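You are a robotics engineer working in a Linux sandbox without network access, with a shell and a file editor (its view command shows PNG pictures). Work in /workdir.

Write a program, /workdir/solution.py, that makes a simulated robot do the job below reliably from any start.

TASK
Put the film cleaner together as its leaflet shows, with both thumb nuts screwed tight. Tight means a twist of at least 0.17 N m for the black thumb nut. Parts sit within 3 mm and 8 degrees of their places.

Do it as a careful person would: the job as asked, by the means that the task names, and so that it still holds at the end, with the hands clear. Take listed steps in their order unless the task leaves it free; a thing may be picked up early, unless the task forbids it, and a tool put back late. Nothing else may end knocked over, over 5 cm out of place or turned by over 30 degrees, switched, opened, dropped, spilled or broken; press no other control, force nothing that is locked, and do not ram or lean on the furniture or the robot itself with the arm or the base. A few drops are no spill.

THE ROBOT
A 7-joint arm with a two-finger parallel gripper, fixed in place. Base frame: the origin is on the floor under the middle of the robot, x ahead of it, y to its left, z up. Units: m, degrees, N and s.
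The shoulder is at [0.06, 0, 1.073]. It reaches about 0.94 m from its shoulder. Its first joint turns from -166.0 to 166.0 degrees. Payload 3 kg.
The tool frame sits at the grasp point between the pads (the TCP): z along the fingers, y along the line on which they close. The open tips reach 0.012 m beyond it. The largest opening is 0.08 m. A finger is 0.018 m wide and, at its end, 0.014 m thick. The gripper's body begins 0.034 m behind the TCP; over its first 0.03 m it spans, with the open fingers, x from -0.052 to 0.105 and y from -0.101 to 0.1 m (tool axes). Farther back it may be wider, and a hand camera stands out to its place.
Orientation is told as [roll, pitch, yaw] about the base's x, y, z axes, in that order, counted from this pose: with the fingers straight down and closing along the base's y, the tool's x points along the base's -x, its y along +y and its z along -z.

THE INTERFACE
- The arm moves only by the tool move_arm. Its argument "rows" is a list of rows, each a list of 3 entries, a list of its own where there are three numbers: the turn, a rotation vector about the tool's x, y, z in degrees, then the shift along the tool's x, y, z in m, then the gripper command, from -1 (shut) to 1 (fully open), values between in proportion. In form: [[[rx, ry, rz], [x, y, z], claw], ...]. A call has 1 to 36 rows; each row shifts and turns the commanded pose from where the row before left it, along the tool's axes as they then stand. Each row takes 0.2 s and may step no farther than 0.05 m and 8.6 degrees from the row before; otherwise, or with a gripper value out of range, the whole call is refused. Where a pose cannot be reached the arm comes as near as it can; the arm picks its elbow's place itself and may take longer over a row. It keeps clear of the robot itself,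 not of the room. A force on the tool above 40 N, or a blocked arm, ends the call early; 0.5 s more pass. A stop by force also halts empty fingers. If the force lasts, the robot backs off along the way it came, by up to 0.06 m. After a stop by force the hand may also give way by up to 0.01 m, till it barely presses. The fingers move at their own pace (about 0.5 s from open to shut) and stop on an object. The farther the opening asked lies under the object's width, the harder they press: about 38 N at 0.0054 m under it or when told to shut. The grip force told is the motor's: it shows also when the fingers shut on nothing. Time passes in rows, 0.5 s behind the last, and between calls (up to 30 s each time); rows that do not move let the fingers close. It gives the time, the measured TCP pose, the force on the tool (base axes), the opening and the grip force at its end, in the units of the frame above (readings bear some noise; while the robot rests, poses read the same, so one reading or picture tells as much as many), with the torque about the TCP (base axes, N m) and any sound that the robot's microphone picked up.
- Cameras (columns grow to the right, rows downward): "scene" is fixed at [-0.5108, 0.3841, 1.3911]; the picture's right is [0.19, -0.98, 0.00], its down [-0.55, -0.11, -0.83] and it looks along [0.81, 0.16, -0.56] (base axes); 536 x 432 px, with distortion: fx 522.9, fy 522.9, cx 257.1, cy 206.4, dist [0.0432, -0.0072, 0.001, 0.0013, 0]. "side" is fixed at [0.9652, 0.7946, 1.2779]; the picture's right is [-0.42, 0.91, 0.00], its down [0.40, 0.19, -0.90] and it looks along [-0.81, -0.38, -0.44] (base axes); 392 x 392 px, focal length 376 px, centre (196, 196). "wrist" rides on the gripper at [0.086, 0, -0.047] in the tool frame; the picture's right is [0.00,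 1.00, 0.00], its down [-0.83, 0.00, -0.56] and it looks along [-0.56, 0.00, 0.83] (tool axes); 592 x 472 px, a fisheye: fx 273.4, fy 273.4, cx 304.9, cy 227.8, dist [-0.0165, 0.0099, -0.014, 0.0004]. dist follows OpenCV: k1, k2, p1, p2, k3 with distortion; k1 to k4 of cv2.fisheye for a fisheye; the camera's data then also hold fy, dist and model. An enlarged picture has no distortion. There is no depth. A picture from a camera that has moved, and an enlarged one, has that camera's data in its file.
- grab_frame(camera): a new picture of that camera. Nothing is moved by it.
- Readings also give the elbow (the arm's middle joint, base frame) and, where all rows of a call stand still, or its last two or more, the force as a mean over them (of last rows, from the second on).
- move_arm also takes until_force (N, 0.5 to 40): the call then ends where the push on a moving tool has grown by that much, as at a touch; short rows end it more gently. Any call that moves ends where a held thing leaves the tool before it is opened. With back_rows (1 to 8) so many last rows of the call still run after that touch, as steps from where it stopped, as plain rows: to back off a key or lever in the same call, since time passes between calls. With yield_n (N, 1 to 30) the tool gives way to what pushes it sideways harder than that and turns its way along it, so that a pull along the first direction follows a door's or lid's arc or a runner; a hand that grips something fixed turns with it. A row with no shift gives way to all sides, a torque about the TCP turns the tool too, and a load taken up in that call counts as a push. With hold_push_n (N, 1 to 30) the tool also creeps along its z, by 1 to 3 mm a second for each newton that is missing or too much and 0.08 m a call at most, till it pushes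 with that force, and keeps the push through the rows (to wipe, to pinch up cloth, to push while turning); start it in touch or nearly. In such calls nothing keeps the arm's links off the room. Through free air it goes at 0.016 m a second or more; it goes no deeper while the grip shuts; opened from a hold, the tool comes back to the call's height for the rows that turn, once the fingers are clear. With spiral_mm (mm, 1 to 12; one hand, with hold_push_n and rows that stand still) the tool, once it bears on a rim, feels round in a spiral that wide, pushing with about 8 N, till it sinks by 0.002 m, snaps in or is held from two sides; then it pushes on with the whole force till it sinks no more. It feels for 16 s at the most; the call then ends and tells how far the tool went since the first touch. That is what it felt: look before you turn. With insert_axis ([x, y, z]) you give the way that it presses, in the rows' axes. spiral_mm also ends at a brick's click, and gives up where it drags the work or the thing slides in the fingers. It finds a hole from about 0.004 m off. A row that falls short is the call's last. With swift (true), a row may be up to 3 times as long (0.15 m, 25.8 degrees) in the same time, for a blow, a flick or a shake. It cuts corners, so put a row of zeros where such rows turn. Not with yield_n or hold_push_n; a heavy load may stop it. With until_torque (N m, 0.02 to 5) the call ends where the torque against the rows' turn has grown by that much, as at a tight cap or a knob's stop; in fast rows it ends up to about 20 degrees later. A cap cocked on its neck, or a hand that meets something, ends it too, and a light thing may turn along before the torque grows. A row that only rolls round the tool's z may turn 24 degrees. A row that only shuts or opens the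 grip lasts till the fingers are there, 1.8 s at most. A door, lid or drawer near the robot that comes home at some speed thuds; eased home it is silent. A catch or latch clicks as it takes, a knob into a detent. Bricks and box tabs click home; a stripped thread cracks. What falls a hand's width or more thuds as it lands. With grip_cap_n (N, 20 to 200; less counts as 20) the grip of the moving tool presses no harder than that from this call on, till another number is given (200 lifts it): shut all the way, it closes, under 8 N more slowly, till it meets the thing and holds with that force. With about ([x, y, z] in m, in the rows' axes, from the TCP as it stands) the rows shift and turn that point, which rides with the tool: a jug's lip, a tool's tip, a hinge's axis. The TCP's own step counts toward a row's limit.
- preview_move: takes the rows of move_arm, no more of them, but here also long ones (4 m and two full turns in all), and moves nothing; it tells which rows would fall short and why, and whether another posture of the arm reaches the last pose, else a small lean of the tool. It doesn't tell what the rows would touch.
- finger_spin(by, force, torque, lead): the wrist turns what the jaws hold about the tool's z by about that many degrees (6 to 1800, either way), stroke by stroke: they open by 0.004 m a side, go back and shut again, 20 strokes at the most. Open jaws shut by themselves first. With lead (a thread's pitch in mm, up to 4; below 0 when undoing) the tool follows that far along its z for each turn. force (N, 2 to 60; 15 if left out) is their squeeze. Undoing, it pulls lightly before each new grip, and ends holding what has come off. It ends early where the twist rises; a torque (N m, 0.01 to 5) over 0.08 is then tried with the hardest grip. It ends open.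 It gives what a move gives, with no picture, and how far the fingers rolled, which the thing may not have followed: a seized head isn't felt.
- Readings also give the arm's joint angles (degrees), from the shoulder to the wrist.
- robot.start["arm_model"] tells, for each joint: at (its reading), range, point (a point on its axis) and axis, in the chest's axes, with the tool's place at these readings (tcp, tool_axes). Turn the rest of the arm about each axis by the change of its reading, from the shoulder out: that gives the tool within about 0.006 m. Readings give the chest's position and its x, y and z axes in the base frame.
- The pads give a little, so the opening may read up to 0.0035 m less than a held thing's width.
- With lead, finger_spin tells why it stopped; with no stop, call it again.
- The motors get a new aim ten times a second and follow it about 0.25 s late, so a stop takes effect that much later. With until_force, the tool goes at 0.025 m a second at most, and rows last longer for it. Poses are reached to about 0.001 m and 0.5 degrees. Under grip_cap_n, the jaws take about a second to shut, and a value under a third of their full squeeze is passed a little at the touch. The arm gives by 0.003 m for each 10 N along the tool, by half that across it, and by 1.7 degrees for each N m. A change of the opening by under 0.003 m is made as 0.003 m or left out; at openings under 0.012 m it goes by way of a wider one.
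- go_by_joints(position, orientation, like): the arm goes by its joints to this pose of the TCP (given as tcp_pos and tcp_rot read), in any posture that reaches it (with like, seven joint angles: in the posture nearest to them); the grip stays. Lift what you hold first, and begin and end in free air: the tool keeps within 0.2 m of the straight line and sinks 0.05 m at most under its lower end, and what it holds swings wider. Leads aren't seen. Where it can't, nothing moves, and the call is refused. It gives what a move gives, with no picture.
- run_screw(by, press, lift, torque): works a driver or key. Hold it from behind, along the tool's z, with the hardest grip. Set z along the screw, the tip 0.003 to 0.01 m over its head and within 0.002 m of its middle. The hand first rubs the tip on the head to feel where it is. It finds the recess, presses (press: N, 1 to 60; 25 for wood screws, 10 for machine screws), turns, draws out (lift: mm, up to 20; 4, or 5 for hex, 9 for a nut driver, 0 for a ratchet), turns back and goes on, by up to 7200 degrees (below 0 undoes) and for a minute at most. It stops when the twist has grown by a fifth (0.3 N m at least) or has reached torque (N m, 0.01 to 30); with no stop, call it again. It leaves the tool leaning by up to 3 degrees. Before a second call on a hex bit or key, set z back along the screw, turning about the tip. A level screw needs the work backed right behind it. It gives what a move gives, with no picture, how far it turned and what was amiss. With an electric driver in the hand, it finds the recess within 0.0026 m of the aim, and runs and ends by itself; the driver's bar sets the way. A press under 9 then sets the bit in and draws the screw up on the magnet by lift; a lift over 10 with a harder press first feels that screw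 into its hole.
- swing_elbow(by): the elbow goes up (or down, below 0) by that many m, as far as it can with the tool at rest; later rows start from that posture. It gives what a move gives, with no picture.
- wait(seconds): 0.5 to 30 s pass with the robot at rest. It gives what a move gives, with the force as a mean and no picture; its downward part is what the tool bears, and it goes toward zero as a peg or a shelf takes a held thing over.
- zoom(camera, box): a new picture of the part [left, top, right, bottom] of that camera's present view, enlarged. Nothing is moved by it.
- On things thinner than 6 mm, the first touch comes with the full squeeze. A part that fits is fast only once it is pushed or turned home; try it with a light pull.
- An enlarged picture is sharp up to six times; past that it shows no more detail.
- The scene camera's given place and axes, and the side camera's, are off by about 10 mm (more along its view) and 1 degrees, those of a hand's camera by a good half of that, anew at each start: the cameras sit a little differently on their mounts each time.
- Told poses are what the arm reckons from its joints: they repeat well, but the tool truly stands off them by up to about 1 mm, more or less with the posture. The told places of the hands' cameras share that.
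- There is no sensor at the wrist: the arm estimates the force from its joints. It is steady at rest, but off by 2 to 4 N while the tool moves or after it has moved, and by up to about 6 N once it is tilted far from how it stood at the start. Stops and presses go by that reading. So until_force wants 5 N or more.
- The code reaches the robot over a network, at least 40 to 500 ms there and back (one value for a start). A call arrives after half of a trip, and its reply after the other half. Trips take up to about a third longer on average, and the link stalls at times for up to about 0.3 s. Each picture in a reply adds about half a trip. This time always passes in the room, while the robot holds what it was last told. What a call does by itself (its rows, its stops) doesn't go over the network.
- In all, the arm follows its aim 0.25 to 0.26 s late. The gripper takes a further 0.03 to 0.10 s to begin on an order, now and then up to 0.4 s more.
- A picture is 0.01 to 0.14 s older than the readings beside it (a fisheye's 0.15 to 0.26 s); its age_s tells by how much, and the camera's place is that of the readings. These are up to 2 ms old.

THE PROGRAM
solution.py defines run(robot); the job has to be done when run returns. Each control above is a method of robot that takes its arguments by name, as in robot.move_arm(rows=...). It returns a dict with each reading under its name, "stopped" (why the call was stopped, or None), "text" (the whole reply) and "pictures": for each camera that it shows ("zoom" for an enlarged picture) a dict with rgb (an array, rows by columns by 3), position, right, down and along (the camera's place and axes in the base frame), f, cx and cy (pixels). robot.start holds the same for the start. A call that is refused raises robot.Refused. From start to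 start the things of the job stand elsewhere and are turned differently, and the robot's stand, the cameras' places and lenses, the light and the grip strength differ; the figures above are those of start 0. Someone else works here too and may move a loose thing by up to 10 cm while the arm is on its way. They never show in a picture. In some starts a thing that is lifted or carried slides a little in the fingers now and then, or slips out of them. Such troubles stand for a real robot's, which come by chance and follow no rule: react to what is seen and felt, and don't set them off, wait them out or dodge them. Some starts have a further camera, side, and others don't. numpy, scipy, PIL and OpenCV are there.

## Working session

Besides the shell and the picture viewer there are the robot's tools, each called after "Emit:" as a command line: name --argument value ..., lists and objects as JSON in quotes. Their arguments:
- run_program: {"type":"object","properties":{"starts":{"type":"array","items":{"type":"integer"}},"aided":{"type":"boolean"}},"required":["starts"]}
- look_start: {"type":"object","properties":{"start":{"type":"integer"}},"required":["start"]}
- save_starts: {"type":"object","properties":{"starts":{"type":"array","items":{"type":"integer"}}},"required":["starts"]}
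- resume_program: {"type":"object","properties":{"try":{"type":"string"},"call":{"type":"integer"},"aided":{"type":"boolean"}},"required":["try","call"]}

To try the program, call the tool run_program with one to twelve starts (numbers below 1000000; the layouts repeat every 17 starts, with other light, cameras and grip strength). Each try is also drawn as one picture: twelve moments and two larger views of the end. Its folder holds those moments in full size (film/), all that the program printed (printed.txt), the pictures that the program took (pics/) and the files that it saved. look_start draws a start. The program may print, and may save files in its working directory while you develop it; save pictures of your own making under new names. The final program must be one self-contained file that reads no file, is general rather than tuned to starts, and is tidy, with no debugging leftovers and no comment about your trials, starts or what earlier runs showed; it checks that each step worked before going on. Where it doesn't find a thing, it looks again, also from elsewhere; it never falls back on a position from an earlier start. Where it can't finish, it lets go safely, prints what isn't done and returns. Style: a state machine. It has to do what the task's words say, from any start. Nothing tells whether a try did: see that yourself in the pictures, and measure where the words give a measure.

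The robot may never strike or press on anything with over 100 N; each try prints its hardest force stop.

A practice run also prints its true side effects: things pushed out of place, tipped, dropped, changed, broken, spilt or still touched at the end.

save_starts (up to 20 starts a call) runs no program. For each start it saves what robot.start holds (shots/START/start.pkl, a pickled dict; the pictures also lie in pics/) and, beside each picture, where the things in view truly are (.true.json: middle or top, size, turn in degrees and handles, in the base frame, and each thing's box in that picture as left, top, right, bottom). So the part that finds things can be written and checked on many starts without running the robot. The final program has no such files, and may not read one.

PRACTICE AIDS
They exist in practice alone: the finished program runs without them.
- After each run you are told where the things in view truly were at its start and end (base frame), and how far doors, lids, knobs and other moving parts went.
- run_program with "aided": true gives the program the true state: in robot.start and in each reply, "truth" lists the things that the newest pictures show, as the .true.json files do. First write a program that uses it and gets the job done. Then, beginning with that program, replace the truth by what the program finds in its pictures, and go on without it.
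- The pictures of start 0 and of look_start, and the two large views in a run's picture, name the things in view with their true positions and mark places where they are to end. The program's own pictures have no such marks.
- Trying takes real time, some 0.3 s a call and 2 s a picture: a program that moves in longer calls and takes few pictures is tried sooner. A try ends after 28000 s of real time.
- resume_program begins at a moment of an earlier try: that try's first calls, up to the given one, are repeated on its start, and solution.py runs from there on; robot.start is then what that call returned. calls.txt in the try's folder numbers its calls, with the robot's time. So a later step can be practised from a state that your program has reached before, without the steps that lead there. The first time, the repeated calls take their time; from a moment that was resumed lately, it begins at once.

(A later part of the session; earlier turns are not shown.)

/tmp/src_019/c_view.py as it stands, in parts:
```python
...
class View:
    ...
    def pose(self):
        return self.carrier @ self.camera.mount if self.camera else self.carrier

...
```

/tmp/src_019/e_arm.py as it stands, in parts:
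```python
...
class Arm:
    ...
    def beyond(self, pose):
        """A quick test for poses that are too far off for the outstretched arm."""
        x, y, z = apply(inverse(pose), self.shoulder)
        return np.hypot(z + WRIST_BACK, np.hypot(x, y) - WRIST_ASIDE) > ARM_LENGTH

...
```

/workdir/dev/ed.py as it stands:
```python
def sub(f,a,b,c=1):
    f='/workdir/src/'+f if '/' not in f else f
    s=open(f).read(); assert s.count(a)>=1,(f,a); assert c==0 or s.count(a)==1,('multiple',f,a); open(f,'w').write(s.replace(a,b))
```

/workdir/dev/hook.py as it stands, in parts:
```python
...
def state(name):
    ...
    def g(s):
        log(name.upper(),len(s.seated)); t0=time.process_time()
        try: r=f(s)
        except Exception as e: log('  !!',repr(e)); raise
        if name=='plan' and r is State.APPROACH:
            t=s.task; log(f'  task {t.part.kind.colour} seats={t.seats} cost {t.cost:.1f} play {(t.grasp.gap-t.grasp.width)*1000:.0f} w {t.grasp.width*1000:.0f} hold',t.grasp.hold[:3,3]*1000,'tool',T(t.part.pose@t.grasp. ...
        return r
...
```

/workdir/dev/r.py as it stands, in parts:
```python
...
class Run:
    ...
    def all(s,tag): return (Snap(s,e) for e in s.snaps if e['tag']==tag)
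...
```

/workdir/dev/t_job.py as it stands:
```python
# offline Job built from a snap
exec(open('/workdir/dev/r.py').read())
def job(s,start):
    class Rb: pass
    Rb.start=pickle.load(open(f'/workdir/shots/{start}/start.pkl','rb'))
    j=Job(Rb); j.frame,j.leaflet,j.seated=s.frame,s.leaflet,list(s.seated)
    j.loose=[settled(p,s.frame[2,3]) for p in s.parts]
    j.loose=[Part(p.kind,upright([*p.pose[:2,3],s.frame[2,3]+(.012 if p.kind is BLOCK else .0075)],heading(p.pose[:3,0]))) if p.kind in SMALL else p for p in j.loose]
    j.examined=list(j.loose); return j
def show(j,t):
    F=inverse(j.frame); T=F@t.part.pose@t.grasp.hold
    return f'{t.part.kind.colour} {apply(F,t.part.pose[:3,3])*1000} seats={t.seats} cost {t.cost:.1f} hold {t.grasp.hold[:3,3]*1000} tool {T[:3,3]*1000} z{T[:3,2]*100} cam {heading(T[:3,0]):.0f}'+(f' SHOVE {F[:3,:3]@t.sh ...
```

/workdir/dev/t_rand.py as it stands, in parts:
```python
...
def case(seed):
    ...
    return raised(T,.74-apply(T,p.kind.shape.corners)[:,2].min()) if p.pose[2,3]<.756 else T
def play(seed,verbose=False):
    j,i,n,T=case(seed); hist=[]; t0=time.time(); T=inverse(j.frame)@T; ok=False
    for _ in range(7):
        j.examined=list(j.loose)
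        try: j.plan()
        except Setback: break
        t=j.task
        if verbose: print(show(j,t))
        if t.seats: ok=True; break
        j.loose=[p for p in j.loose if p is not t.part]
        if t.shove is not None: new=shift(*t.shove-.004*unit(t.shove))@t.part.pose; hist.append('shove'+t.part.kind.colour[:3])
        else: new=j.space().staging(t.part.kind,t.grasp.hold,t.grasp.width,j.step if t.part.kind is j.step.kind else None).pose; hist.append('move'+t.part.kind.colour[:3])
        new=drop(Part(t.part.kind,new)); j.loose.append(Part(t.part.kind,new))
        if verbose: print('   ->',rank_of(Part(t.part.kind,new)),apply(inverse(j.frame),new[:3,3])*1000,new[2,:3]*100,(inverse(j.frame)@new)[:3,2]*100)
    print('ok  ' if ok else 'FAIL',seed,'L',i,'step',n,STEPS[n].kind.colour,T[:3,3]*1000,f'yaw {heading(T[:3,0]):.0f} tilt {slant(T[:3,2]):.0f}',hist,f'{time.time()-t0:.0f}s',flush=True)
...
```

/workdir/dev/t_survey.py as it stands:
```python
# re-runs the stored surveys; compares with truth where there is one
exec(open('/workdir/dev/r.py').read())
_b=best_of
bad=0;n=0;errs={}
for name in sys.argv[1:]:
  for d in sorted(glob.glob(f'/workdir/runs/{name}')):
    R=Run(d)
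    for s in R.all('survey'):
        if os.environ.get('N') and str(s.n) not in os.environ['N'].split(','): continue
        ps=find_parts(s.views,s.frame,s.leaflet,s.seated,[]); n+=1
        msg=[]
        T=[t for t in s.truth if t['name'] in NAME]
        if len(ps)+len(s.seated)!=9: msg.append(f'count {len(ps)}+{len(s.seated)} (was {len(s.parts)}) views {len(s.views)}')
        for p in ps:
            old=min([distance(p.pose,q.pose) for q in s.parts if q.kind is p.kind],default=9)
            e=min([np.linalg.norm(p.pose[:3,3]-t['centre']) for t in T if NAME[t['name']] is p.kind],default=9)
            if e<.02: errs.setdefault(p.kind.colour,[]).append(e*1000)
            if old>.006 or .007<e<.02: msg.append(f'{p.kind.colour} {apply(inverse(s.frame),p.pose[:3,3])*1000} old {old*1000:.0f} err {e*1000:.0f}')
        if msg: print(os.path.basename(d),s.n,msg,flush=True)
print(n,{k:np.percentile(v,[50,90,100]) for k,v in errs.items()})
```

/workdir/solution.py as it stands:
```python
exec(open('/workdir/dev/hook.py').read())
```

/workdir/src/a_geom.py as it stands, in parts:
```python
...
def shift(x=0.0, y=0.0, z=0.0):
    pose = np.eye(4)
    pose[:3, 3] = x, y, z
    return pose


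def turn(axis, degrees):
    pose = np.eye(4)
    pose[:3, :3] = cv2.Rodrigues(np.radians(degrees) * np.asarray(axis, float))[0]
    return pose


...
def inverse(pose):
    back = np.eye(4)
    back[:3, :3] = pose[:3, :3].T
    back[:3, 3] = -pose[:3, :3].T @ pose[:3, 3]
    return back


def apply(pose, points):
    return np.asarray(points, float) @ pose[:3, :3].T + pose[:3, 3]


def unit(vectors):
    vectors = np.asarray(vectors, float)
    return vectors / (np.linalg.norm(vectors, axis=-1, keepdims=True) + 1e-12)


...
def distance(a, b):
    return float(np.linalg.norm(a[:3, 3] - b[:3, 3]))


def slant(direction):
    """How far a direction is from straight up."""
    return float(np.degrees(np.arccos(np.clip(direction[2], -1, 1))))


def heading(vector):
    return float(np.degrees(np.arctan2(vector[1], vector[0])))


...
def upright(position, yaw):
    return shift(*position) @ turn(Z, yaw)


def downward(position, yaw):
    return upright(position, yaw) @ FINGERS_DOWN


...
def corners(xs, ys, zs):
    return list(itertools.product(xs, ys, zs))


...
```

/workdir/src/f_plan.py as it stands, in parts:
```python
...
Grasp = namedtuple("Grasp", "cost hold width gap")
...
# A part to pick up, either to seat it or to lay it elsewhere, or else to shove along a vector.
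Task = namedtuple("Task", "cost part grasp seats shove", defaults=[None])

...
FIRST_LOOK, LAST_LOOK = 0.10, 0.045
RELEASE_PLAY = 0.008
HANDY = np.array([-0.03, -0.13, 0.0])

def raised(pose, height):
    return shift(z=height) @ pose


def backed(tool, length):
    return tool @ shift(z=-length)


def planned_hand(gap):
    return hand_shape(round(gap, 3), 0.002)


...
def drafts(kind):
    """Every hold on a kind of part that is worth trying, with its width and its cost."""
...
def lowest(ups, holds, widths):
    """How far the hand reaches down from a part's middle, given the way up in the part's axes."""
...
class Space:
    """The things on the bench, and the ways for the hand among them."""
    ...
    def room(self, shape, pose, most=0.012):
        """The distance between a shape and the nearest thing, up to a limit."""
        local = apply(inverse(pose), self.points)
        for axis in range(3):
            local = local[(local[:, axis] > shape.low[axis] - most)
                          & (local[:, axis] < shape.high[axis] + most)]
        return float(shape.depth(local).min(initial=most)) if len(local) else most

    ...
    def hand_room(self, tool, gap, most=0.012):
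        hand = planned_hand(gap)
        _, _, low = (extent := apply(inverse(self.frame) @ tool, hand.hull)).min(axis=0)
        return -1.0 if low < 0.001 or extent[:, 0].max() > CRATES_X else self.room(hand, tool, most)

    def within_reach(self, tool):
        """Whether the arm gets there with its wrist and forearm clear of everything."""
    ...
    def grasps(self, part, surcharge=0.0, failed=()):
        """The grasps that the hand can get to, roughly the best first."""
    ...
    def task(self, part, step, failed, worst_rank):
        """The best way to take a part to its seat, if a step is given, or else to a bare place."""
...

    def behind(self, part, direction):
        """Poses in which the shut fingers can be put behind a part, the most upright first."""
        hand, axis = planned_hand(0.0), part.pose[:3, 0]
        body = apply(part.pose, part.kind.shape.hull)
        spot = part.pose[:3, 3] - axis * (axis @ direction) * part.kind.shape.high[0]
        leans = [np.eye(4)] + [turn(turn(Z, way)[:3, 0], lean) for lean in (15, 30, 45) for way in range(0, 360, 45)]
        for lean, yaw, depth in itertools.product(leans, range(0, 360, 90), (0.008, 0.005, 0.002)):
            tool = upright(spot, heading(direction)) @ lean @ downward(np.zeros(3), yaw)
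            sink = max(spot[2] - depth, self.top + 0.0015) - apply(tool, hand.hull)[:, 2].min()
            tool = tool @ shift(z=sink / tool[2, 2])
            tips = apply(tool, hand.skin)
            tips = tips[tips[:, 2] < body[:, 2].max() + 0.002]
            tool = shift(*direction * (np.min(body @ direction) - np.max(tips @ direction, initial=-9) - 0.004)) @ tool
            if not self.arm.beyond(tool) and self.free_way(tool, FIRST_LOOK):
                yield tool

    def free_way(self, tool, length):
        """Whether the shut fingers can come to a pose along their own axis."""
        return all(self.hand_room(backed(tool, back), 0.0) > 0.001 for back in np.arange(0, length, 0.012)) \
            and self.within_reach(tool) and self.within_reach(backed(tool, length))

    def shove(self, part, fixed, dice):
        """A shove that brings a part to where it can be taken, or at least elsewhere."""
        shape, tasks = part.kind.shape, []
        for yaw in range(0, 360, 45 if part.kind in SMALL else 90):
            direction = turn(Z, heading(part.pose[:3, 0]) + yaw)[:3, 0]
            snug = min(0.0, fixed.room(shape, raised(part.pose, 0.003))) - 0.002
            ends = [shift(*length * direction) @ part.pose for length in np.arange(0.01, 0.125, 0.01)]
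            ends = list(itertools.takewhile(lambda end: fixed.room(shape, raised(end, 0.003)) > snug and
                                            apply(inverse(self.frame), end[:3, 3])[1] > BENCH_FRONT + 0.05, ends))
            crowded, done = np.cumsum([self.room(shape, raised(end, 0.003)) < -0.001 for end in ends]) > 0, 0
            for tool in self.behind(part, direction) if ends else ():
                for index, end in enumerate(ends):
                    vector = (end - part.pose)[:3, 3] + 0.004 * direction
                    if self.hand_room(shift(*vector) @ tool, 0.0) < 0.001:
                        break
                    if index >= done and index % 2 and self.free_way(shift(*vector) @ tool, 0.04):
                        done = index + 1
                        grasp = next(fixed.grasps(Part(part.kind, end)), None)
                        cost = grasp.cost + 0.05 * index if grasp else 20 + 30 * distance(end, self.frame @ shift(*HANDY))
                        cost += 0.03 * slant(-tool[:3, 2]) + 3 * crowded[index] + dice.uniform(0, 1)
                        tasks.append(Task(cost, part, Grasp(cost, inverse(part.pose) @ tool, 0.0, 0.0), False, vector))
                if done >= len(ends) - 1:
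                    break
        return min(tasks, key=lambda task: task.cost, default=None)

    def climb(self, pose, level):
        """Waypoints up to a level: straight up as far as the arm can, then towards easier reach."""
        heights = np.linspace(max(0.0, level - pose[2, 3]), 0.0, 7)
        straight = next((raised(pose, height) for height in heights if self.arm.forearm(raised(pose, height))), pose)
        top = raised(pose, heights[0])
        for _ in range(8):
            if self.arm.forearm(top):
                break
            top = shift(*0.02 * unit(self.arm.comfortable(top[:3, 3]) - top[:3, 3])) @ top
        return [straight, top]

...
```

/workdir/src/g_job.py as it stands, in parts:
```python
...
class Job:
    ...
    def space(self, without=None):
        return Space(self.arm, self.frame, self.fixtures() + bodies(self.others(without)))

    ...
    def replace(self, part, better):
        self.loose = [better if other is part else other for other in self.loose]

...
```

```bash
cd /workdir; pkill -f t_rand.py; export OMP_NUM_THREADS=1 OPENBLAS_NUM_THREADS=1; (timeout 550 python dev/t_rand.py 85 221 > /tmp/o1 2>&1 & timeout 550 python dev/t_rand.py 288 92 146 > /tmp/o2 2>&1; wait); cat /tmp/o1 /tmp/o2 | sed 's/  */ /g' | grep -v '^ ->'; python - <<'EOF' | sed 's/  */ /g'
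import sys; sys.argv=['x']
exec(open('/workdir/dev/t_rand.py').read())
for seed in (92,146):
  j,i,n,T=case(seed); p=j.loose[-1]; sp=j.space(p); k=p.kind; a=j.arm
  print(apply(inverse(j.frame),a.shoulder)*1000,(inverse(j.frame)@p.pose)[:3,:3]*100)
  holds,widths,costs=drafts(k); P=p.pose
  up=P[2,:3]; tilts=np.degrees(np.arccos(np.clip(-holds[:,:3,2]@up,-1,1)))
  low=lowest(np.tile(up,(len(holds),1)),holds,widths)+P[2,3]-.74
  ok=np.flatnonzero((tilts<=60)&(low>.001)); print(len(ok))
  ok=[x for x in ok if sp.hand_room(P@holds[x],widths[x]+.005)>.0012]; print(len(ok))
  for x in ok[::len(ok)//8+1]: print(round(tilts[x]),(inverse(j.frame)@P@holds[x])[:3,2]*100,heading((inverse(j.frame)@P@holds[x])[:3,0]).__round__(),sp.within_reach(P@holds[x]),sp.within_reach(backed(P@holds[x],.1)),sp.within_reach(raised(P@holds[x],.04)),min(sp.hand_room(raised(P@holds[x], up), widths[x]) for up in np.arange(0.01, 0.16, 0.012)).__round__(4))
EOF
```

```text
white [-141. 173. 13.] seats=False cost 30.3 hold [91. 0. 9.] tool [-52. 156. 22.] z[ 0. 0. -100.] cam -101 SHOVE [-24. 5. 0.]
white [-161. 177. 13.] seats=False cost 31.3 hold [91. 0. 6.] tool [-72. 159. 19.] z[ 0. 0. -100.] cam -101 SHOVE [-24. 5. 0.]
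white [-180. 180. 13.] seats=False cost 31.3 hold [91. 0. 6.] tool [-91. 163. 19.] z[ 0. 0. -100.] cam -101 SHOVE [-24. 5. 0.]
white [-200. 184. 13.] seats=False cost 31.9 hold [91. 0. 6.] tool [-111. 167. 19.] z[ 0. 0. -100.] cam -101 SHOVE [-24. 5. 0.]
FAIL 85 L 11 step 0 white [-141. 173. 13.] yaw -11 tilt 0 ['shovewhi', 'shovewhi', 'shovewhi', 'shovewhi'] 8s
red [-133. 71. 8.] seats=False cost 26.9 hold [-10. 20. -16.] tool [-153. 86. 18.] z[-13. -23. -97.] cam -30 SHOVE [ 38. -22. 0.]
red [-98. 52. 8.] seats=False cost 27.1 hold [-12. 5. 127.] tool [23. 90. 21.] z[ 44. -25. -87.] cam 101 SHOVE [-62. -17. 0.]
red [-156. 36. 8.] seats=False cost 28.2 hold [-10. 4. 34.] tool [-124. 49. 19.] z[-25. -44. -87.] cam 110 SHOVE [-23. -6. 0.]
FAIL 221 L 5 step 4 red [-133. 71. 8.] yaw 15 tilt 90 ['shovered', 'shovered', 'shovered'] 27s
yellow [-64. 68. 4.] seats=False cost 27.0 hold [-116. -2. 12.] tool [ 44. 112. 16.] z[ 24. -11. -97.] cam 110 SHOVE [-22. -8. 0.]
FAIL 288 L 3 step 6 yellow [-64. 68. 4.] yaw -159 tilt 0 ['shoveyel'] 4s
FAIL 92 L 7 step 5 red [-40. -27. 19.] yaw -6 tilt 90 [] 4s
black [-13. -25. 18.] seats=False cost 25.2 hold [-14. 8. -30.] tool [-18. -40. 48.] z[-46. 54. -71.] cam -104 SHOVE [-24. 2. 0.]
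FAIL 146 L 15 step 7 black [-13. -25. 18.] yaw 40 tilt 180 ['shovebla'] 16s
[ -89. -511. 333.] [[ 0. 10. -99.]
 [ -0. 99. 10.]
 [100. 0. 0.]]
2288
0
[ -40. -561. 333.] [[ 76. 65. 0.]
 [ 65. -76. -0.]
 [ 0. 0. -100.]]
6600
8
39 [ 5. 63. -78.] -95 False False False 0.0016
57 [ 7. 84. -54.] 85 False False False 0.0037
36 [ 5. 59. -81.] -95 False False False 0.0012
54 [ 7. 81. -59.] 85 False False False 0.0026
```

```bash
cd /workdir; cat > /tmp/e.py <<'EOF'
exec(open('/workdir/dev/ed.py').read())
s=open('src/f_plan.py').read()
a=s.index("    def behind("); b=s.index("    def climb(")
s=s[:a]+'''    def free_way(self, tool, length):
        """Whether the shut fingers can come to a pose along their own axis."""
        return all(self.hand_room(backed(tool, back), 0.0) > 0.001 for back in np.arange(0, length, 0.012)) \\
            and self.within_reach(tool) and self.within_reach(backed(tool, length))

    def behind(self, part, spot, direction):
        """Poses in which the shut fingers can be put behind a spot of a part, the most upright first."""
        hand, body = planned_hand(0.0), apply(part.pose, part.kind.shape.skin)
        leans = [np.eye(4)] + [turn(turn(Z, way)[:3, 0], lean) for lean in (15, 30, 45) for way in range(0, 360, 45)]
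        for lean, yaw, depth in itertools.product(leans, range(0, 360, 90), (0.008, 0.005, 0.002)):
            tool = upright(spot, heading(direction)) @ lean @ downward(np.zeros(3), yaw)
            sink = max(spot[2] - depth, self.top + 0.0015) - apply(tool, hand.hull)[:, 2].min()
            tool = tool @ shift(z=sink / tool[2, 2])
            tips = apply(tool, hand.skin)
            tips = tips[tips[:, 2] < body[:, 2].max() + 0.002]
            if len(tips) and np.linalg.norm(tips - tool[:3, 3], axis=1).max() < 0.045:
                tool = shift(*direction * (np.min(body @ direction) - np.max(tips @ direction) - SHOVE_RUN_UP)) @ tool
                if not self.arm.beyond(tool) and self.free_way(tool, FIRST_LOOK):
                    yield tool

    def shoves(self, part, bare, spot, direction, pivot):
        """Shoves of a part at a spot, by their length; the part slides, or swings about a pivot."""
        shape, ends = part.kind.shape, []
        snug = min(0.0, bare.room(shape, raised(part.pose, 0.003))) - 0.002
        for length in np.arange(0.01, 0.125 if pivot is None else 0.075, 0.01):
            move = shift(*length * direction)
            if pivot is not None:
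                move = upright(pivot, heading(spot + length * direction - pivot) - heading(spot - pivot)) @ shift(*-pivot)
            if bare.room(shape, raised(move @ part.pose, 0.003)) < snug or \\
                    apply(inverse(self.frame) @ move @ part.pose, shape.hull)[:, 1].min() < BENCH_FRONT + 0.03:
                break
            ends.append(move @ part.pose)
        crowded, done = np.cumsum([self.room(shape, raised(end, 0.003)) < -0.001 for end in ends]) > 0, 0
        for tool in self.behind(part, spot, direction) if len(ends) > 1 else ():
            for count, end in enumerate(ends, 1):
                vector = (0.01 * count + SHOVE_RUN_UP) * direction
                if self.hand_room(shift(*vector) @ tool, 0.0) < 0.001:
                    break
                if count > done and count % 2 == 0 and self.free_way(shift(*vector) @ tool, 0.04):
                    done, grasp = count, next(bare.grasps(Part(part.kind, end)), None)
                    cost = grasp.cost + 0.05 * count if grasp else 20 + 30 * distance(end, self.frame @ shift(*HANDY))
                    cost += 0.03 * slant(-tool[:3, 2]) + 3 * crowded[count - 1]
                    yield Task(cost, part, Grasp(cost, inverse(part.pose) @ tool, 0.0, 0.0), False, vector)
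            if done >= len(ends) - 1:
                return

    def shove(self, part, bare, dice):
        """A shove that brings a part to where it can be taken, or at least to a handier place."""
        middle, half = part.pose[:3, 3], part.pose[:3, 0] * part.kind.shape.solids[0].corners[:, 0].max()
        if part.kind in SMALL:
            ways = [(middle, turn(Z, yaw)[:3, 0], None) for yaw in np.arange(0, 360, 45) + heading(self.frame[:3, 0])]
        else:
            along = unit(half * [1, 1, 0])
            ways = [(middle - end * half, end * along, None) for end in (-1, 1)]
            ways += [(middle + 0.8 * end * half, side * np.cross(Z, along), middle - 0.5 * end * half if end else None)
                     for end in (-1, 0, 1) for side in (-1, 1)]
        tasks = (task for way in ways for task in self.shoves(part, bare, *way))
        return min(tasks, key=lambda task: task.cost + dice.uniform(0, 1), default=None)

'''+s[b:]
s=s.replace("RELEASE_PLAY = 0.008\n","RELEASE_PLAY, SHOVE_RUN_UP = 0.008, 0.004\n")
s=s.replace('''seats shove", defaults=[None])''','''seats shove end", defaults=[None, None])''') if 0 else s
open('src/f_plan.py','w').write(s)
s=open('dev/t_rand.py').read()
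s=s.replace("new=shift(*t.shove-.004*unit(t.shove))@t.part.pose;","new=shoved(t);")
s=s.replace("def play(","""def shoved(t):
    v=t.shove-.004*unit(t.shove); P=t.part.pose
    if t.part.kind in SMALL or abs(unit(v)@P[:3,0])>.5: return shift(*v)@P
    x=(t.grasp.hold@shift(z=.01))[0,3]; h=t.part.kind.shape.solids[0].corners[:,0].max()
    if abs(x)<.4*h: return shift(*v)@P
    spot=apply(P,[.8*h*np.sign(x),0,0]); pv=apply(P,[-.5*h*np.sign(x),0,0])
    return upright(pv,heading(spot+v-pv)-heading(spot-pv))@shift(*-pv)@P
def play(""")
open('dev/t_rand.py','w').write(s)
EOF
python /tmp/e.py; export OMP_NUM_THREADS=1 OPENBLAS_NUM_THREADS=1; (timeout 550 python dev/t_rand.py 85 221 > /tmp/o1 2>&1 & timeout 550 python dev/t_rand.py 288 14 > /tmp/o2 2>&1; wait); cat /tmp/o1 /tmp/o2 | sed 's/  */ /g' | grep -v '^ ->'
```

```text
white [-141. 173. 13.] seats=False cost 3.0 hold [40. 26. 6.] tool [-97. 191. 19.] z[ 0. 0. -100.] cam -101 SHOVE [ -5. -24. 0.]
white [-143. 166. 13.] seats=False cost 4.6 hold [40. 26. 6.] tool [-96. 170. 19.] z[ 0. 0. -100.] cam -118 SHOVE [-11. -21. 0.]
white [-148. 160. 13.] seats=True cost 2.4 hold [21. 0. 3.] tool [-133. 145. 16.] z[ -6. -6. -100.] cam -45
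ok 85 L 11 step 0 white [-141. 173. 13.] yaw -11 tilt 0 ['shovewhi', 'shovewhi'] 21s
red [-133. 71. 8.] seats=False cost 1.9 hold [-13. -29. -8.] tool [-133. 41. 21.] z[ -0. -26. -97.] cam -0 SHOVE [-0. 64. 0.]
red [-133. 131. 8.] seats=False cost 7.9 hold [-11. 0. 11.] tool [-122. 134. 20.] z[-48. -13. -87.] cam 15
red [ -30. -130. 12.] seats=True cost 0.0 hold [ 0. 0. 13.] tool [ -30. -130. 25.] z[ -0. -0. -100.] cam -135
ok 221 L 5 step 4 red [-133. 71. 8.] yaw 15 tilt 90 ['shovered', 'movered'] 7s
yellow [-64. 68. 4.] seats=False cost 2.6 hold [-79. 24. 11.] tool [19. 74. 15.] z[ 18. -47. -87.] cam -69 SHOVE [-23. 60. 0.]
yellow [-76. 86. 4.] seats=True cost 1.3 hold [-30. 0. 11.] tool [-54. 108. 15.] z[ -7. -7. -99.] cam 46
ok 288 L 3 step 6 yellow [-64. 68. 4.] yaw -159 tilt 0 ['shoveyel'] 5s
black [ 90. 137. 8.] seats=False cost 14.3 hold [ 0. -0. -6.] tool [ 90. 137. 13.] z[ 3. -4. -100.] cam -55
black [ -30. -130. 8.] seats=False cost 13.1 hold [ 0. -1. -8.] tool [ -29. -130. 16.] z[-53. 14. -84.] cam -15
black [ -30. -130. 12.] seats=False cost 7.4 hold [ 1. -3. 6.] tool [ -24. -128. 14.] z[ -0. -0. -100.] cam 15
black [ -30. -130. 10.] seats=False cost 4.8 hold [ 0. -2. 8.] tool [ -26. -129. 17.] z[ -2. -0. -100.] cam 15
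black [ -30. -130. 8.] seats=True cost 0.0 hold [0. 0. 9.] tool [ -30. -130. 16.] z[ 0. 0. -100.] cam -45
ok 14 L 2 step 7 black [ 90. 137. 8.] yaw 50 tilt 180 ['movebla', 'movebla', 'movebla', 'movebla'] 11s
```

```bash
cd /workdir; python - <<'EOF'
s=open('dev/hook.py').read()
s=s.replace("""'tool',T(t.part.pose@t.grasp.hold),f'{time""","""'tool',T(t.part.pose@t.grasp.hold),'' if t.shove is None else f'SHOVE {s.frame[:3,:3].T@t.shove*1000}',f'{time""")
open('dev/hook.py','w').write(s)
EOF
cat solution.py; cat src/*.py > /tmp/all.py; python -m pyflakes /tmp/all.py 2>&1 | head; python -c "
import ast;ast.parse(open('/tmp/all.py').read())"
```

```text
exec(open('/workdir/dev/hook.py').read())
python3.13: No module named pyflakes
```

Emit:
run_program --starts '[4,10,11,12,13,14,15,16]' --aided true

```text
start 4: the program ran to its end; ended at 1290 s after 536 calls; force stops 0; side effects: none; picture: runs/019_start4/film.png
truly, at the start (base frame, m): white adhesive roll middle [0.407, 0.624, 0.753], turned -15.0 degrees; blue tacky roll middle [0.43, 0.339, 0.753], turned -119.0 degrees; blue tacky roll middle [0.189, 0.533, 0.759], turned -8.0 degrees; white adhesive roll middle [0.41, 0.547, 0.762], turned 0.0 degrees; red pressure block middle [0.547, 0.722, 0.752], turned -126.0 degrees; red pressure block middle [0.539, 0.636, 0.752], turned 76.0 degrees; yellow bridge middle [0.171, 0.542, 0.744], turned 9.0 degrees; black thumb nut middle [0.572, 0.551, 0.747], turned 101.0 degrees; black thumb nut middle [0.527, 0.437, 0.747], turned 61.0 degrees; green driver card middle [-0.022, 0.471, 0.766], turned 0.0 degrees; green driver card middle [-0.022, 0.505, 0.766], turned 0.0 degrees; blue pattern card middle [-0.022, 0.539, 0.766],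 turned 0.0 degrees; green driver card middle [-0.022, 0.573, 0.766], turned 0.0 degrees; purple blade fuse middle [-0.035, 0.416, 0.755], turned 0.0 degrees; green driver card middle [-0.022, 0.607, 0.766], turned 0.0 degrees; purple blade fuse middle [-0.035, 0.382, 0.755], turned 0.0 degrees
truly, at the end (base frame, m): white adhesive roll middle [0.201, 0.46, 0.84], turned -180.0 degrees; blue tacky roll middle [0.2, 0.46, 0.816], turned 180.0 degrees; blue tacky roll middle [0.201, 0.46, 0.794], turned 180.0 degrees; white adhesive roll middle [0.201, 0.46, 0.77], turned 180.0 degrees; red pressure block middle [0.261, 0.461, 0.856], turned 0.0 degrees; red pressure block middle [0.139, 0.461, 0.856], turned -180.0 degrees; yellow bridge middle [0.2, 0.46, 0.873], turned -180.0 degrees; black thumb nut middle [0.288, 0.46, 0.885], turned 156.0 degrees; black thumb nut middle [0.112, 0.46, 0.885], turned 148.0 degrees; green driver card middle [-0.022, 0.471, 0.766], turned 0.0 degrees; green driver card middle [-0.022, 0.505, 0.766], turned 0.0 degrees; blue pattern card middle [-0.022, 0.539, 0.766], turned 0.0 degrees; purple blade fuse middle [-0.035, 0.416, 0.755], turned 0.0 degrees; green driver card middle [-0.022, 0.573, 0.766], turned 0.0 degrees; purple blade fuse middle [-0.035, 0.382, 0.755], turned 0.0 degrees; purple blade fuse middle [-0.035, 0.348, 0.755], turned 0.0 degrees
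seat: the arm stopped: stopped in row 8: the held thing left the tool; the commanded pose is now the measured one
set down: there is no place to lay the pressure block
set down: there is no place to lay the pressure block
set down: there is no place to lay the pressure block
set down: there is no place to lay the pressure block
set down: there is no place to lay the pressure block
The film cleaner is put together, and both thumb nuts are tight.

start 10: the program ran to its end; ended at 810 s after 409 calls; force stops 0; side effects: none; picture: runs/019_start10/film.png
truly, at the start (base frame, m): white adhesive roll middle [0.332, 0.677, 0.756], turned -92.0 degrees; blue tacky roll middle [0.102, 0.655, 0.756], turned 169.0 degrees; blue tacky roll middle [0.369, 0.415, 0.751], turned 24.0 degrees; white adhesive roll middle [0.134, 0.568, 0.763], turned -91.0 degrees; red pressure block middle [0.492, 0.384, 0.752], turned 156.0 degrees; red pressure block middle [0.223, 0.739, 0.752], turned -17.0 degrees; yellow bridge middle [0.063, 0.666, 0.744], turned -118.0 degrees; black thumb nut middle [0.483, 0.482, 0.747], turned -162.0 degrees; black thumb nut middle [0.225, 0.695, 0.747], turned -160.0 degrees
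truly, at the end (base frame, m): white adhesive roll middle [0.151, 0.548, 0.859], turned 0.0 degrees; blue tacky roll middle [0.127, 0.423, 0.751], turned -135.0 degrees; blue tacky roll middle [0.369, 0.415, 0.751], turned 24.0 degrees; white adhesive roll middle [0.15, 0.56, 0.77], turned -180.0 degrees; red pressure block middle [0.492, 0.384, 0.752], turned 156.0 degrees; red pressure block middle [0.223, 0.739, 0.752], turned -17.0 degrees; yellow bridge middle [0.063, 0.667, 0.744], turned -118.0 degrees; black thumb nut middle [0.483, 0.482, 0.747], turned -162.0 degrees; black thumb nut middle [0.225, 0.695, 0.747], turned -160.0 degrees; green driver card middle [-0.072, 0.571, 0.766], turned 0.0 degrees; green driver card middle [-0.072, 0.605, 0.766], turned 0.0 degrees; blue pattern card middle [-0.072, 0.639, 0.766], turned 0.0 degrees; film cleaner leaflet middle [0.197, 0.874, 0.873], turned -1.0 degrees; green driver card middle [-0.072, 0.673, 0.766], turned 0.0 degrees; purple blade fuse middle [-0.085, 0.516, 0.755], turned 0.0 degrees; green driver card middle [-0.072, 0.707, 0.766], turned 0.0 degrees
approach: the white roll is not where it was
seat: the arm stopped: stopped in row 4: the held thing left the tool; the commanded pose is now the measured one
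approach: the white roll is not where it was
seat: the white roll does not go in
seat: the white roll does not go in
set down: there is no place to lay the white roll
set down: there is no place to lay the white roll
set down: there is no place to lay the white roll
check seat: the white roll is not in its place
grip: the hand met something on its way to the white roll
seat: the white roll does not go in
check seat: the white roll is not in its place
grip: the white roll is not seen in the fingers
approach: the white roll is not where it was
seat: the white roll does not go in
seat: the white roll does not go in
set down: there is no place to lay the white roll
Not done: white roll, blue roll, blue roll, white roll, pressure block, pressure block, bridge, thumb nut, thumb nut

start 11: the program ran to its end; ended at 1143 s after 384 calls; force stops 0; side effects: none; picture: runs/019_start11/film.png
truly, at the start (base frame, m): white adhesive roll middle [0.26, 0.451, 0.762], turned 0.0 degrees; blue tacky roll middle [0.263, 0.635, 0.751], turned 25.0 degrees; blue tacky roll middle [0.245, 0.308, 0.751], turned -170.0 degrees; white adhesive roll middle [0.053, 0.535, 0.753], turned 29.0 degrees; red pressure block middle [0.39, 0.374, 0.752], turned 96.0 degrees; red pressure block middle [0.439, 0.592, 0.752], turned 167.0 degrees; yellow bridge middle [0.024, 0.599, 0.744], turned 14.0 degrees; black thumb nut middle [0.411, 0.687, 0.747], turned 46.0 degrees; black thumb nut middle [0.342, 0.333, 0.747], turned -79.0 degrees; green driver card middle [-0.172, 0.471, 0.766], turned 0.0 degrees; green driver card middle [-0.172, 0.505, 0.766], turned 0.0 degrees; purple blade fuse middle [-0.185, 0.416, 0.755], turned 0.0 degrees; purple blade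 fuse middle [-0.185, 0.382, 0.755], turned 0.0 degrees; blue pattern card middle [-0.172, 0.539, 0.766], turned 0.0 degrees; purple blade fuse middle [-0.185, 0.348, 0.755], turned 0.0 degrees; purple blade fuse middle [-0.185, 0.314, 0.755], turned 0.0 degrees
truly, at the end (base frame, m): white adhesive roll middle [0.049, 0.46, 0.77], turned -180.0 degrees; blue tacky roll middle [0.049, 0.46, 0.816], turned -180.0 degrees; blue tacky roll middle [0.051, 0.46, 0.794], turned 0.0 degrees; white adhesive roll middle [0.049, 0.46, 0.84], turned 0.0 degrees; red pressure block middle [0.112, 0.461, 0.856], turned -180.0 degrees; red pressure block middle [-0.012, 0.459, 0.856], turned -180.0 degrees; yellow bridge middle [0.05, 0.459, 0.873], turned -180.0 degrees; black thumb nut middle [0.138, 0.46, 0.885], turned 135.0 degrees; black thumb nut middle [-0.038, 0.46, 0.885], turned -155.0 degrees; green driver card middle [-0.172, 0.505, 0.766], turned 0.0 degrees; blue pattern card middle [-0.172, 0.539, 0.766], turned 0.0 degrees; green driver card middle [-0.172, 0.471, 0.766], turned 0.0 degrees; green driver card middle [-0.172, 0.573, 0.766], turned 0.0 degrees; green driver card middle [-0.172, 0.607, 0.766], turned 0.0 degrees; purple blade fuse middle [-0.185, 0.416, 0.755], turned 0.0 degrees; purple blade fuse middle [-0.185, 0.382, 0.755], turned 0.0 degrees
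The film cleaner is put together, and both thumb nuts are tight.

start 12: the program ran to its end; ended at 1026 s after 384 calls; force stops 0; side effects: none; picture: runs/019_start12/film.png
truly, at the start (base frame, m): white adhesive roll middle [0.26, 0.601, 0.762], turned 0.0 degrees; blue tacky roll middle [0.386, 0.571, 0.754], turned 95.0 degrees; blue tacky roll middle [0.06, 0.469, 0.751], turned 161.0 degrees; white adhesive roll middle [0.152, 0.743, 0.753], turned 123.0 degrees; red pressure block middle [0.414, 0.439, 0.752], turned 110.0 degrees; red pressure block middle [0.417, 0.677, 0.752], turned 36.0 degrees; yellow bridge middle [0.014, 0.743, 0.744], turned -2.0 degrees; black thumb nut middle [0.212, 0.761, 0.747], turned 175.0 degrees; black thumb nut middle [0.362, 0.444, 0.747], turned 44.0 degrees
truly, at the end (base frame, m): white adhesive roll middle [0.05, 0.61, 0.77], turned 0.0 degrees; blue tacky roll middle [0.05, 0.61, 0.816], turned 180.0 degrees; blue tacky roll middle [0.05, 0.61, 0.794], turned -180.0 degrees; white adhesive roll middle [0.051, 0.61, 0.84], turned -180.0 degrees; red pressure block middle [0.112, 0.611, 0.856], turned 179.0 degrees; red pressure block middle [-0.013, 0.609, 0.856], turned -180.0 degrees; yellow bridge middle [0.05, 0.61, 0.873], turned 0.0 degrees; black thumb nut middle [-0.038, 0.61, 0.885], turned -119.0 degrees; black thumb nut middle [0.138, 0.61, 0.885], turned 136.0 degrees; green driver card middle [-0.172, 0.655, 0.766], turned 0.0 degrees; blue pattern card middle [-0.172, 0.689, 0.766], turned 0.0 degrees; green driver card middle [-0.172, 0.621, 0.766], turned 0.0 degrees; green driver card middle [-0.172, 0.723, 0.766], turned 0.0 degrees; green driver card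 middle [-0.172, 0.757, 0.766], turned 0.0 degrees; purple blade fuse middle [-0.185, 0.566, 0.755], turned 0.0 degrees; purple blade fuse middle [-0.185, 0.532, 0.755], turned 0.0 degrees
The film cleaner is put together, and both thumb nuts are tight.

start 13: the program ran to its end; ended at 1325 s after 555 calls; force stops 0; side effects: none; picture: runs/019_start13/film.png
truly, at the start (base frame, m): white adhesive roll middle [0.495, 0.207, 0.753], turned -166.0 degrees; blue tacky roll middle [0.44, 0.436, 0.755], turned 179.0 degrees; blue tacky roll middle [0.561, 0.481, 0.751], turned 137.0 degrees; white adhesive roll middle [0.74, 0.178, 0.756], turned -113.0 degrees; red pressure block middle [0.892, 0.226, 0.752], turned 95.0 degrees; red pressure block middle [0.567, 0.015, 0.752], turned 18.0 degrees; yellow bridge middle [0.494, 0.448, 0.744], turned -42.0 degrees; black thumb nut middle [0.6, 0.32, 0.747], turned 122.0 degrees; black thumb nut middle [0.511, 0.039, 0.747], turned -167.0 degrees; purple blade fuse middle [0.197, 0.388, 0.755], turned -45.0 degrees; purple blade fuse middle [0.221, 0.412, 0.755], turned -45.0 degrees
truly, at the end (base frame, m): white adhesive roll middle [0.466, 0.325, 0.77], turned -45.0 degrees; blue tacky roll middle [0.467, 0.325, 0.816], turned 135.0 degrees; blue tacky roll middle [0.468, 0.325, 0.794], turned 135.0 degrees; white adhesive roll middle [0.467, 0.325, 0.84], turned -45.0 degrees; red pressure block middle [0.511, 0.282, 0.856], turned 135.0 degrees; red pressure block middle [0.424, 0.369, 0.856], turned 135.0 degrees; yellow bridge middle [0.466, 0.325, 0.873], turned -45.0 degrees; black thumb nut middle [0.529, 0.263, 0.885], turned -22.0 degrees; black thumb nut middle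 [0.405, 0.387, 0.885], turned -27.0 degrees; green driver card middle [0.342, 0.514, 0.766], turned -45.0 degrees; blue pattern card middle [0.366, 0.538, 0.766], turned -45.0 degrees; green driver card middle [0.318, 0.49, 0.766], turned -45.0 degrees; green driver card middle [0.39, 0.562, 0.766], turned -45.0 degrees; green driver card middle [0.414, 0.586, 0.766], turned -45.0 degrees; purple blade fuse middle [0.27, 0.46, 0.755], turned -45.0 degrees; purple blade fuse middle [0.245, 0.436, 0.755], turned -45.0 degrees
grip: the fingers did not close on the pressure block
grip: the fingers did not close on the pressure block
grip: the fingers did not close on the pressure block
The film cleaner is put together, and both thumb nuts are tight.

start 14: the program ran to its end; ended at 1344 s after 472 calls; force stops 0; side effects: none; picture: runs/019_start14/film.png
truly, at the start (base frame, m): white adhesive roll middle [0.31, 0.551, 0.762], turned 0.0 degrees; blue tacky roll middle [0.119, 0.729, 0.751], turned 179.0 degrees; blue tacky roll middle [0.218, 0.445, 0.751], turned 12.0 degrees; white adhesive roll middle [0.09, 0.605, 0.762], turned -93.0 degrees; red pressure block middle [0.483, 0.556, 0.752], turned -77.0 degrees; red pressure block middle [0.476, 0.499, 0.752], turned -161.0 degrees; yellow bridge middle [0.04, 0.664, 0.744], turned -161.0 degrees; black thumb nut middle [0.448, 0.441, 0.747], turned 99.0 degrees; black thumb nut middle [0.291, 0.678, 0.747], turned 44.0 degrees
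truly, at the end (base frame, m): white adhesive roll middle [0.1, 0.56, 0.84], turned 0.0 degrees; blue tacky roll middle [0.1, 0.56, 0.816], turned 0.0 degrees; blue tacky roll middle [0.1, 0.56, 0.794], turned 0.0 degrees; white adhesive roll middle [0.099, 0.56, 0.77], turned 180.0 degrees; red pressure block middle [0.039, 0.561, 0.856], turned 0.0 degrees; red pressure block middle [0.162, 0.561, 0.856], turned 180.0 degrees; yellow bridge middle [0.1, 0.559, 0.873], turned 180.0 degrees; black thumb nut middle [0.188, 0.56, 0.885], turned -170.0 degrees; black thumb nut middle [0.012, 0.56, 0.885], turned 87.0 degrees; green driver card middle [-0.122, 0.605, 0.766], turned 0.0 degrees; blue pattern card middle [-0.122, 0.639, 0.766], turned 0.0 degrees; green driver card middle [-0.122, 0.571, 0.766], turned 0.0 degrees; green driver card middle [-0.122, 0.673, 0.766], turned 0.0 degrees; green driver card middle [-0.122, 0.707, 0.766], turned 0.0 degrees; purple blade fuse middle [-0.135, 0.516, 0.755], turned 0.0 degrees; purple blade fuse middle [-0.135, 0.482, 0.755], turned 0.0 degrees
approach: the pressure block is not where it was
The film cleaner is put together, and both thumb nuts are tight.

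start 15: the program ran to its end; ended at 1335 s after 444 calls; force stops 0; side effects: none; picture: runs/019_start15/film.png
truly, at the start (base frame, m): white adhesive roll middle [0.045, 0.651, 0.758], turned -60.0 degrees; blue tacky roll middle [0.331, 0.452, 0.753], turned 62.0 degrees; blue tacky roll middle [0.415, 0.707, 0.751], turned 165.0 degrees; white adhesive roll middle [0.431, 0.447, 0.753], turned -92.0 degrees; red pressure block middle [0.5, 0.497, 0.752], turned 93.0 degrees; red pressure block middle [0.471, 0.619, 0.752], turned -154.0 degrees; yellow bridge middle [0.057, 0.702, 0.744], turned 1.0 degrees; black thumb nut middle [0.089, 0.468, 0.747], turned -7.0 degrees; black thumb nut middle [0.398, 0.551, 0.747], turned 108.0 degrees
truly, at the end (base frame, m): white adhesive roll middle [0.1, 0.56, 0.84], turned 0.0 degrees; blue tacky roll middle [0.099, 0.56, 0.816], turned 0.0 degrees; blue tacky roll middle [0.101, 0.56, 0.794], turned -180.0 degrees; white adhesive roll middle [0.1, 0.56, 0.77], turned 0.0 degrees; red pressure block middle [0.038, 0.561, 0.856], turned 180.0 degrees; red pressure block middle [0.162, 0.56, 0.856], turned 0.0 degrees; yellow bridge middle [0.101, 0.56, 0.873], turned -180.0 degrees; black thumb nut middle [0.012, 0.56, 0.885], turned 123.0 degrees; black thumb nut middle [0.188, 0.56, 0.885], turned -141.0 degrees; purple blade fuse middle [-0.135, 0.448, 0.755], turned 0.0 degrees; green driver card middle [-0.122, 0.571, 0.766], turned 0.0 degrees; purple blade fuse middle [-0.135, 0.482, 0.755], turned 0.0 degrees; purple blade fuse middle [-0.135, 0.414, 0.755], turned 0.0 degrees; purple blade fuse middle [-0.135, 0.516, 0.755], turned 0.0 degrees; green driver card middle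 [-0.122, 0.605, 0.766], turned 0.0 degrees; blue pattern card middle [-0.122, 0.639, 0.766], turned 0.0 degrees
approach: the thumb nut is not where it was
approach: the thumb nut is not where it was
approach: the thumb nut is not where it was
The film cleaner is put together, and both thumb nuts are tight.

start 16: the program ran to its end; ended at 1620 s after 734 calls; force stops 0; side effects: none; picture: runs/019_start16/film.png
truly, at the start (base frame, m): white adhesive roll middle [0.31, 0.501, 0.762], turned 0.0 degrees; blue tacky roll middle [0.464, 0.435, 0.751], turned 56.0 degrees; blue tacky roll middle [0.127, 0.615, 0.759], turned 161.0 degrees; white adhesive roll middle [0.31, 0.597, 0.762], turned 0.0 degrees; red pressure block middle [0.21, 0.352, 0.752], turned 79.0 degrees; red pressure block middle [0.489, 0.63, 0.752], turned 1.0 degrees; yellow bridge middle [0.052, 0.652, 0.744], turned 153.0 degrees; black thumb nut middle [0.238, 0.662, 0.747], turned 19.0 degrees; black thumb nut middle [0.471, 0.33, 0.747], turned -24.0 degrees; purple blade fuse middle [-0.135, 0.364, 0.755], turned 0.0 degrees; purple blade fuse middle [-0.135, 0.398, 0.755], turned 0.0 degrees; purple blade fuse middle [-0.135, 0.432, 0.755], turned 0.0 degrees; green driver card middle [-0.122, 0.521, 0.766], turned 0.0 degrees; purple blade fuse middle [-0.135, 0.466, 0.755], turned 0.0 degrees; green driver card middle [-0.122, 0.555, 0.766], turned 0.0 degrees; blue pattern card middle [-0.122, 0.589, 0.766], turned 0.0 degrees
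truly, at the end (base frame, m): white adhesive roll middle [0.1, 0.51, 0.84], turned 0.0 degrees; blue tacky roll middle [0.1, 0.51, 0.794], turned 0.0 degrees; blue tacky roll middle [0.1, 0.51, 0.816], turned 180.0 degrees; white adhesive roll middle [0.101, 0.51, 0.77], turned -180.0 degrees; red pressure block middle [0.163, 0.509, 0.856], turned 0.0 degrees; red pressure block middle [0.038, 0.511, 0.856], turned 180.0 degrees; yellow bridge middle [0.099, 0.51, 0.873], turned -180.0 degrees; black thumb nut middle [0.188, 0.51, 0.885], turned 75.0 degrees; black thumb nut middle [0.012, 0.51, 0.885], turned -71.0 degrees; film cleaner leaflet middle [0.18, 0.819, 0.873], turned 0.0 degrees; green driver card middle [-0.122, 0.623, 0.766], turned 0.0 degrees; blue pattern card middle [-0.122, 0.589, 0.766], turned 0.0 degrees; green driver card middle [-0.122, 0.657, 0.766], turned 0.0 degrees; green driver card middle [-0.122, 0.555, 0.766], turned 0.0 degrees; green driver card middle [-0.122, 0.521, 0.766], turned 0.0 degrees; purple blade fuse middle [-0.135, 0.466, 0.755], turned 0.0 degrees
seat: the arm stopped: stopped in row 3: the held thing left the tool; the commanded pose is now the measured one
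approach: the pressure block is not where it was
set down: the arm stopped: stopped in row 5: the held thing left the tool; the commanded pose is now the measured one
The film cleaner is put together, and both thumb nuts are tight.
```

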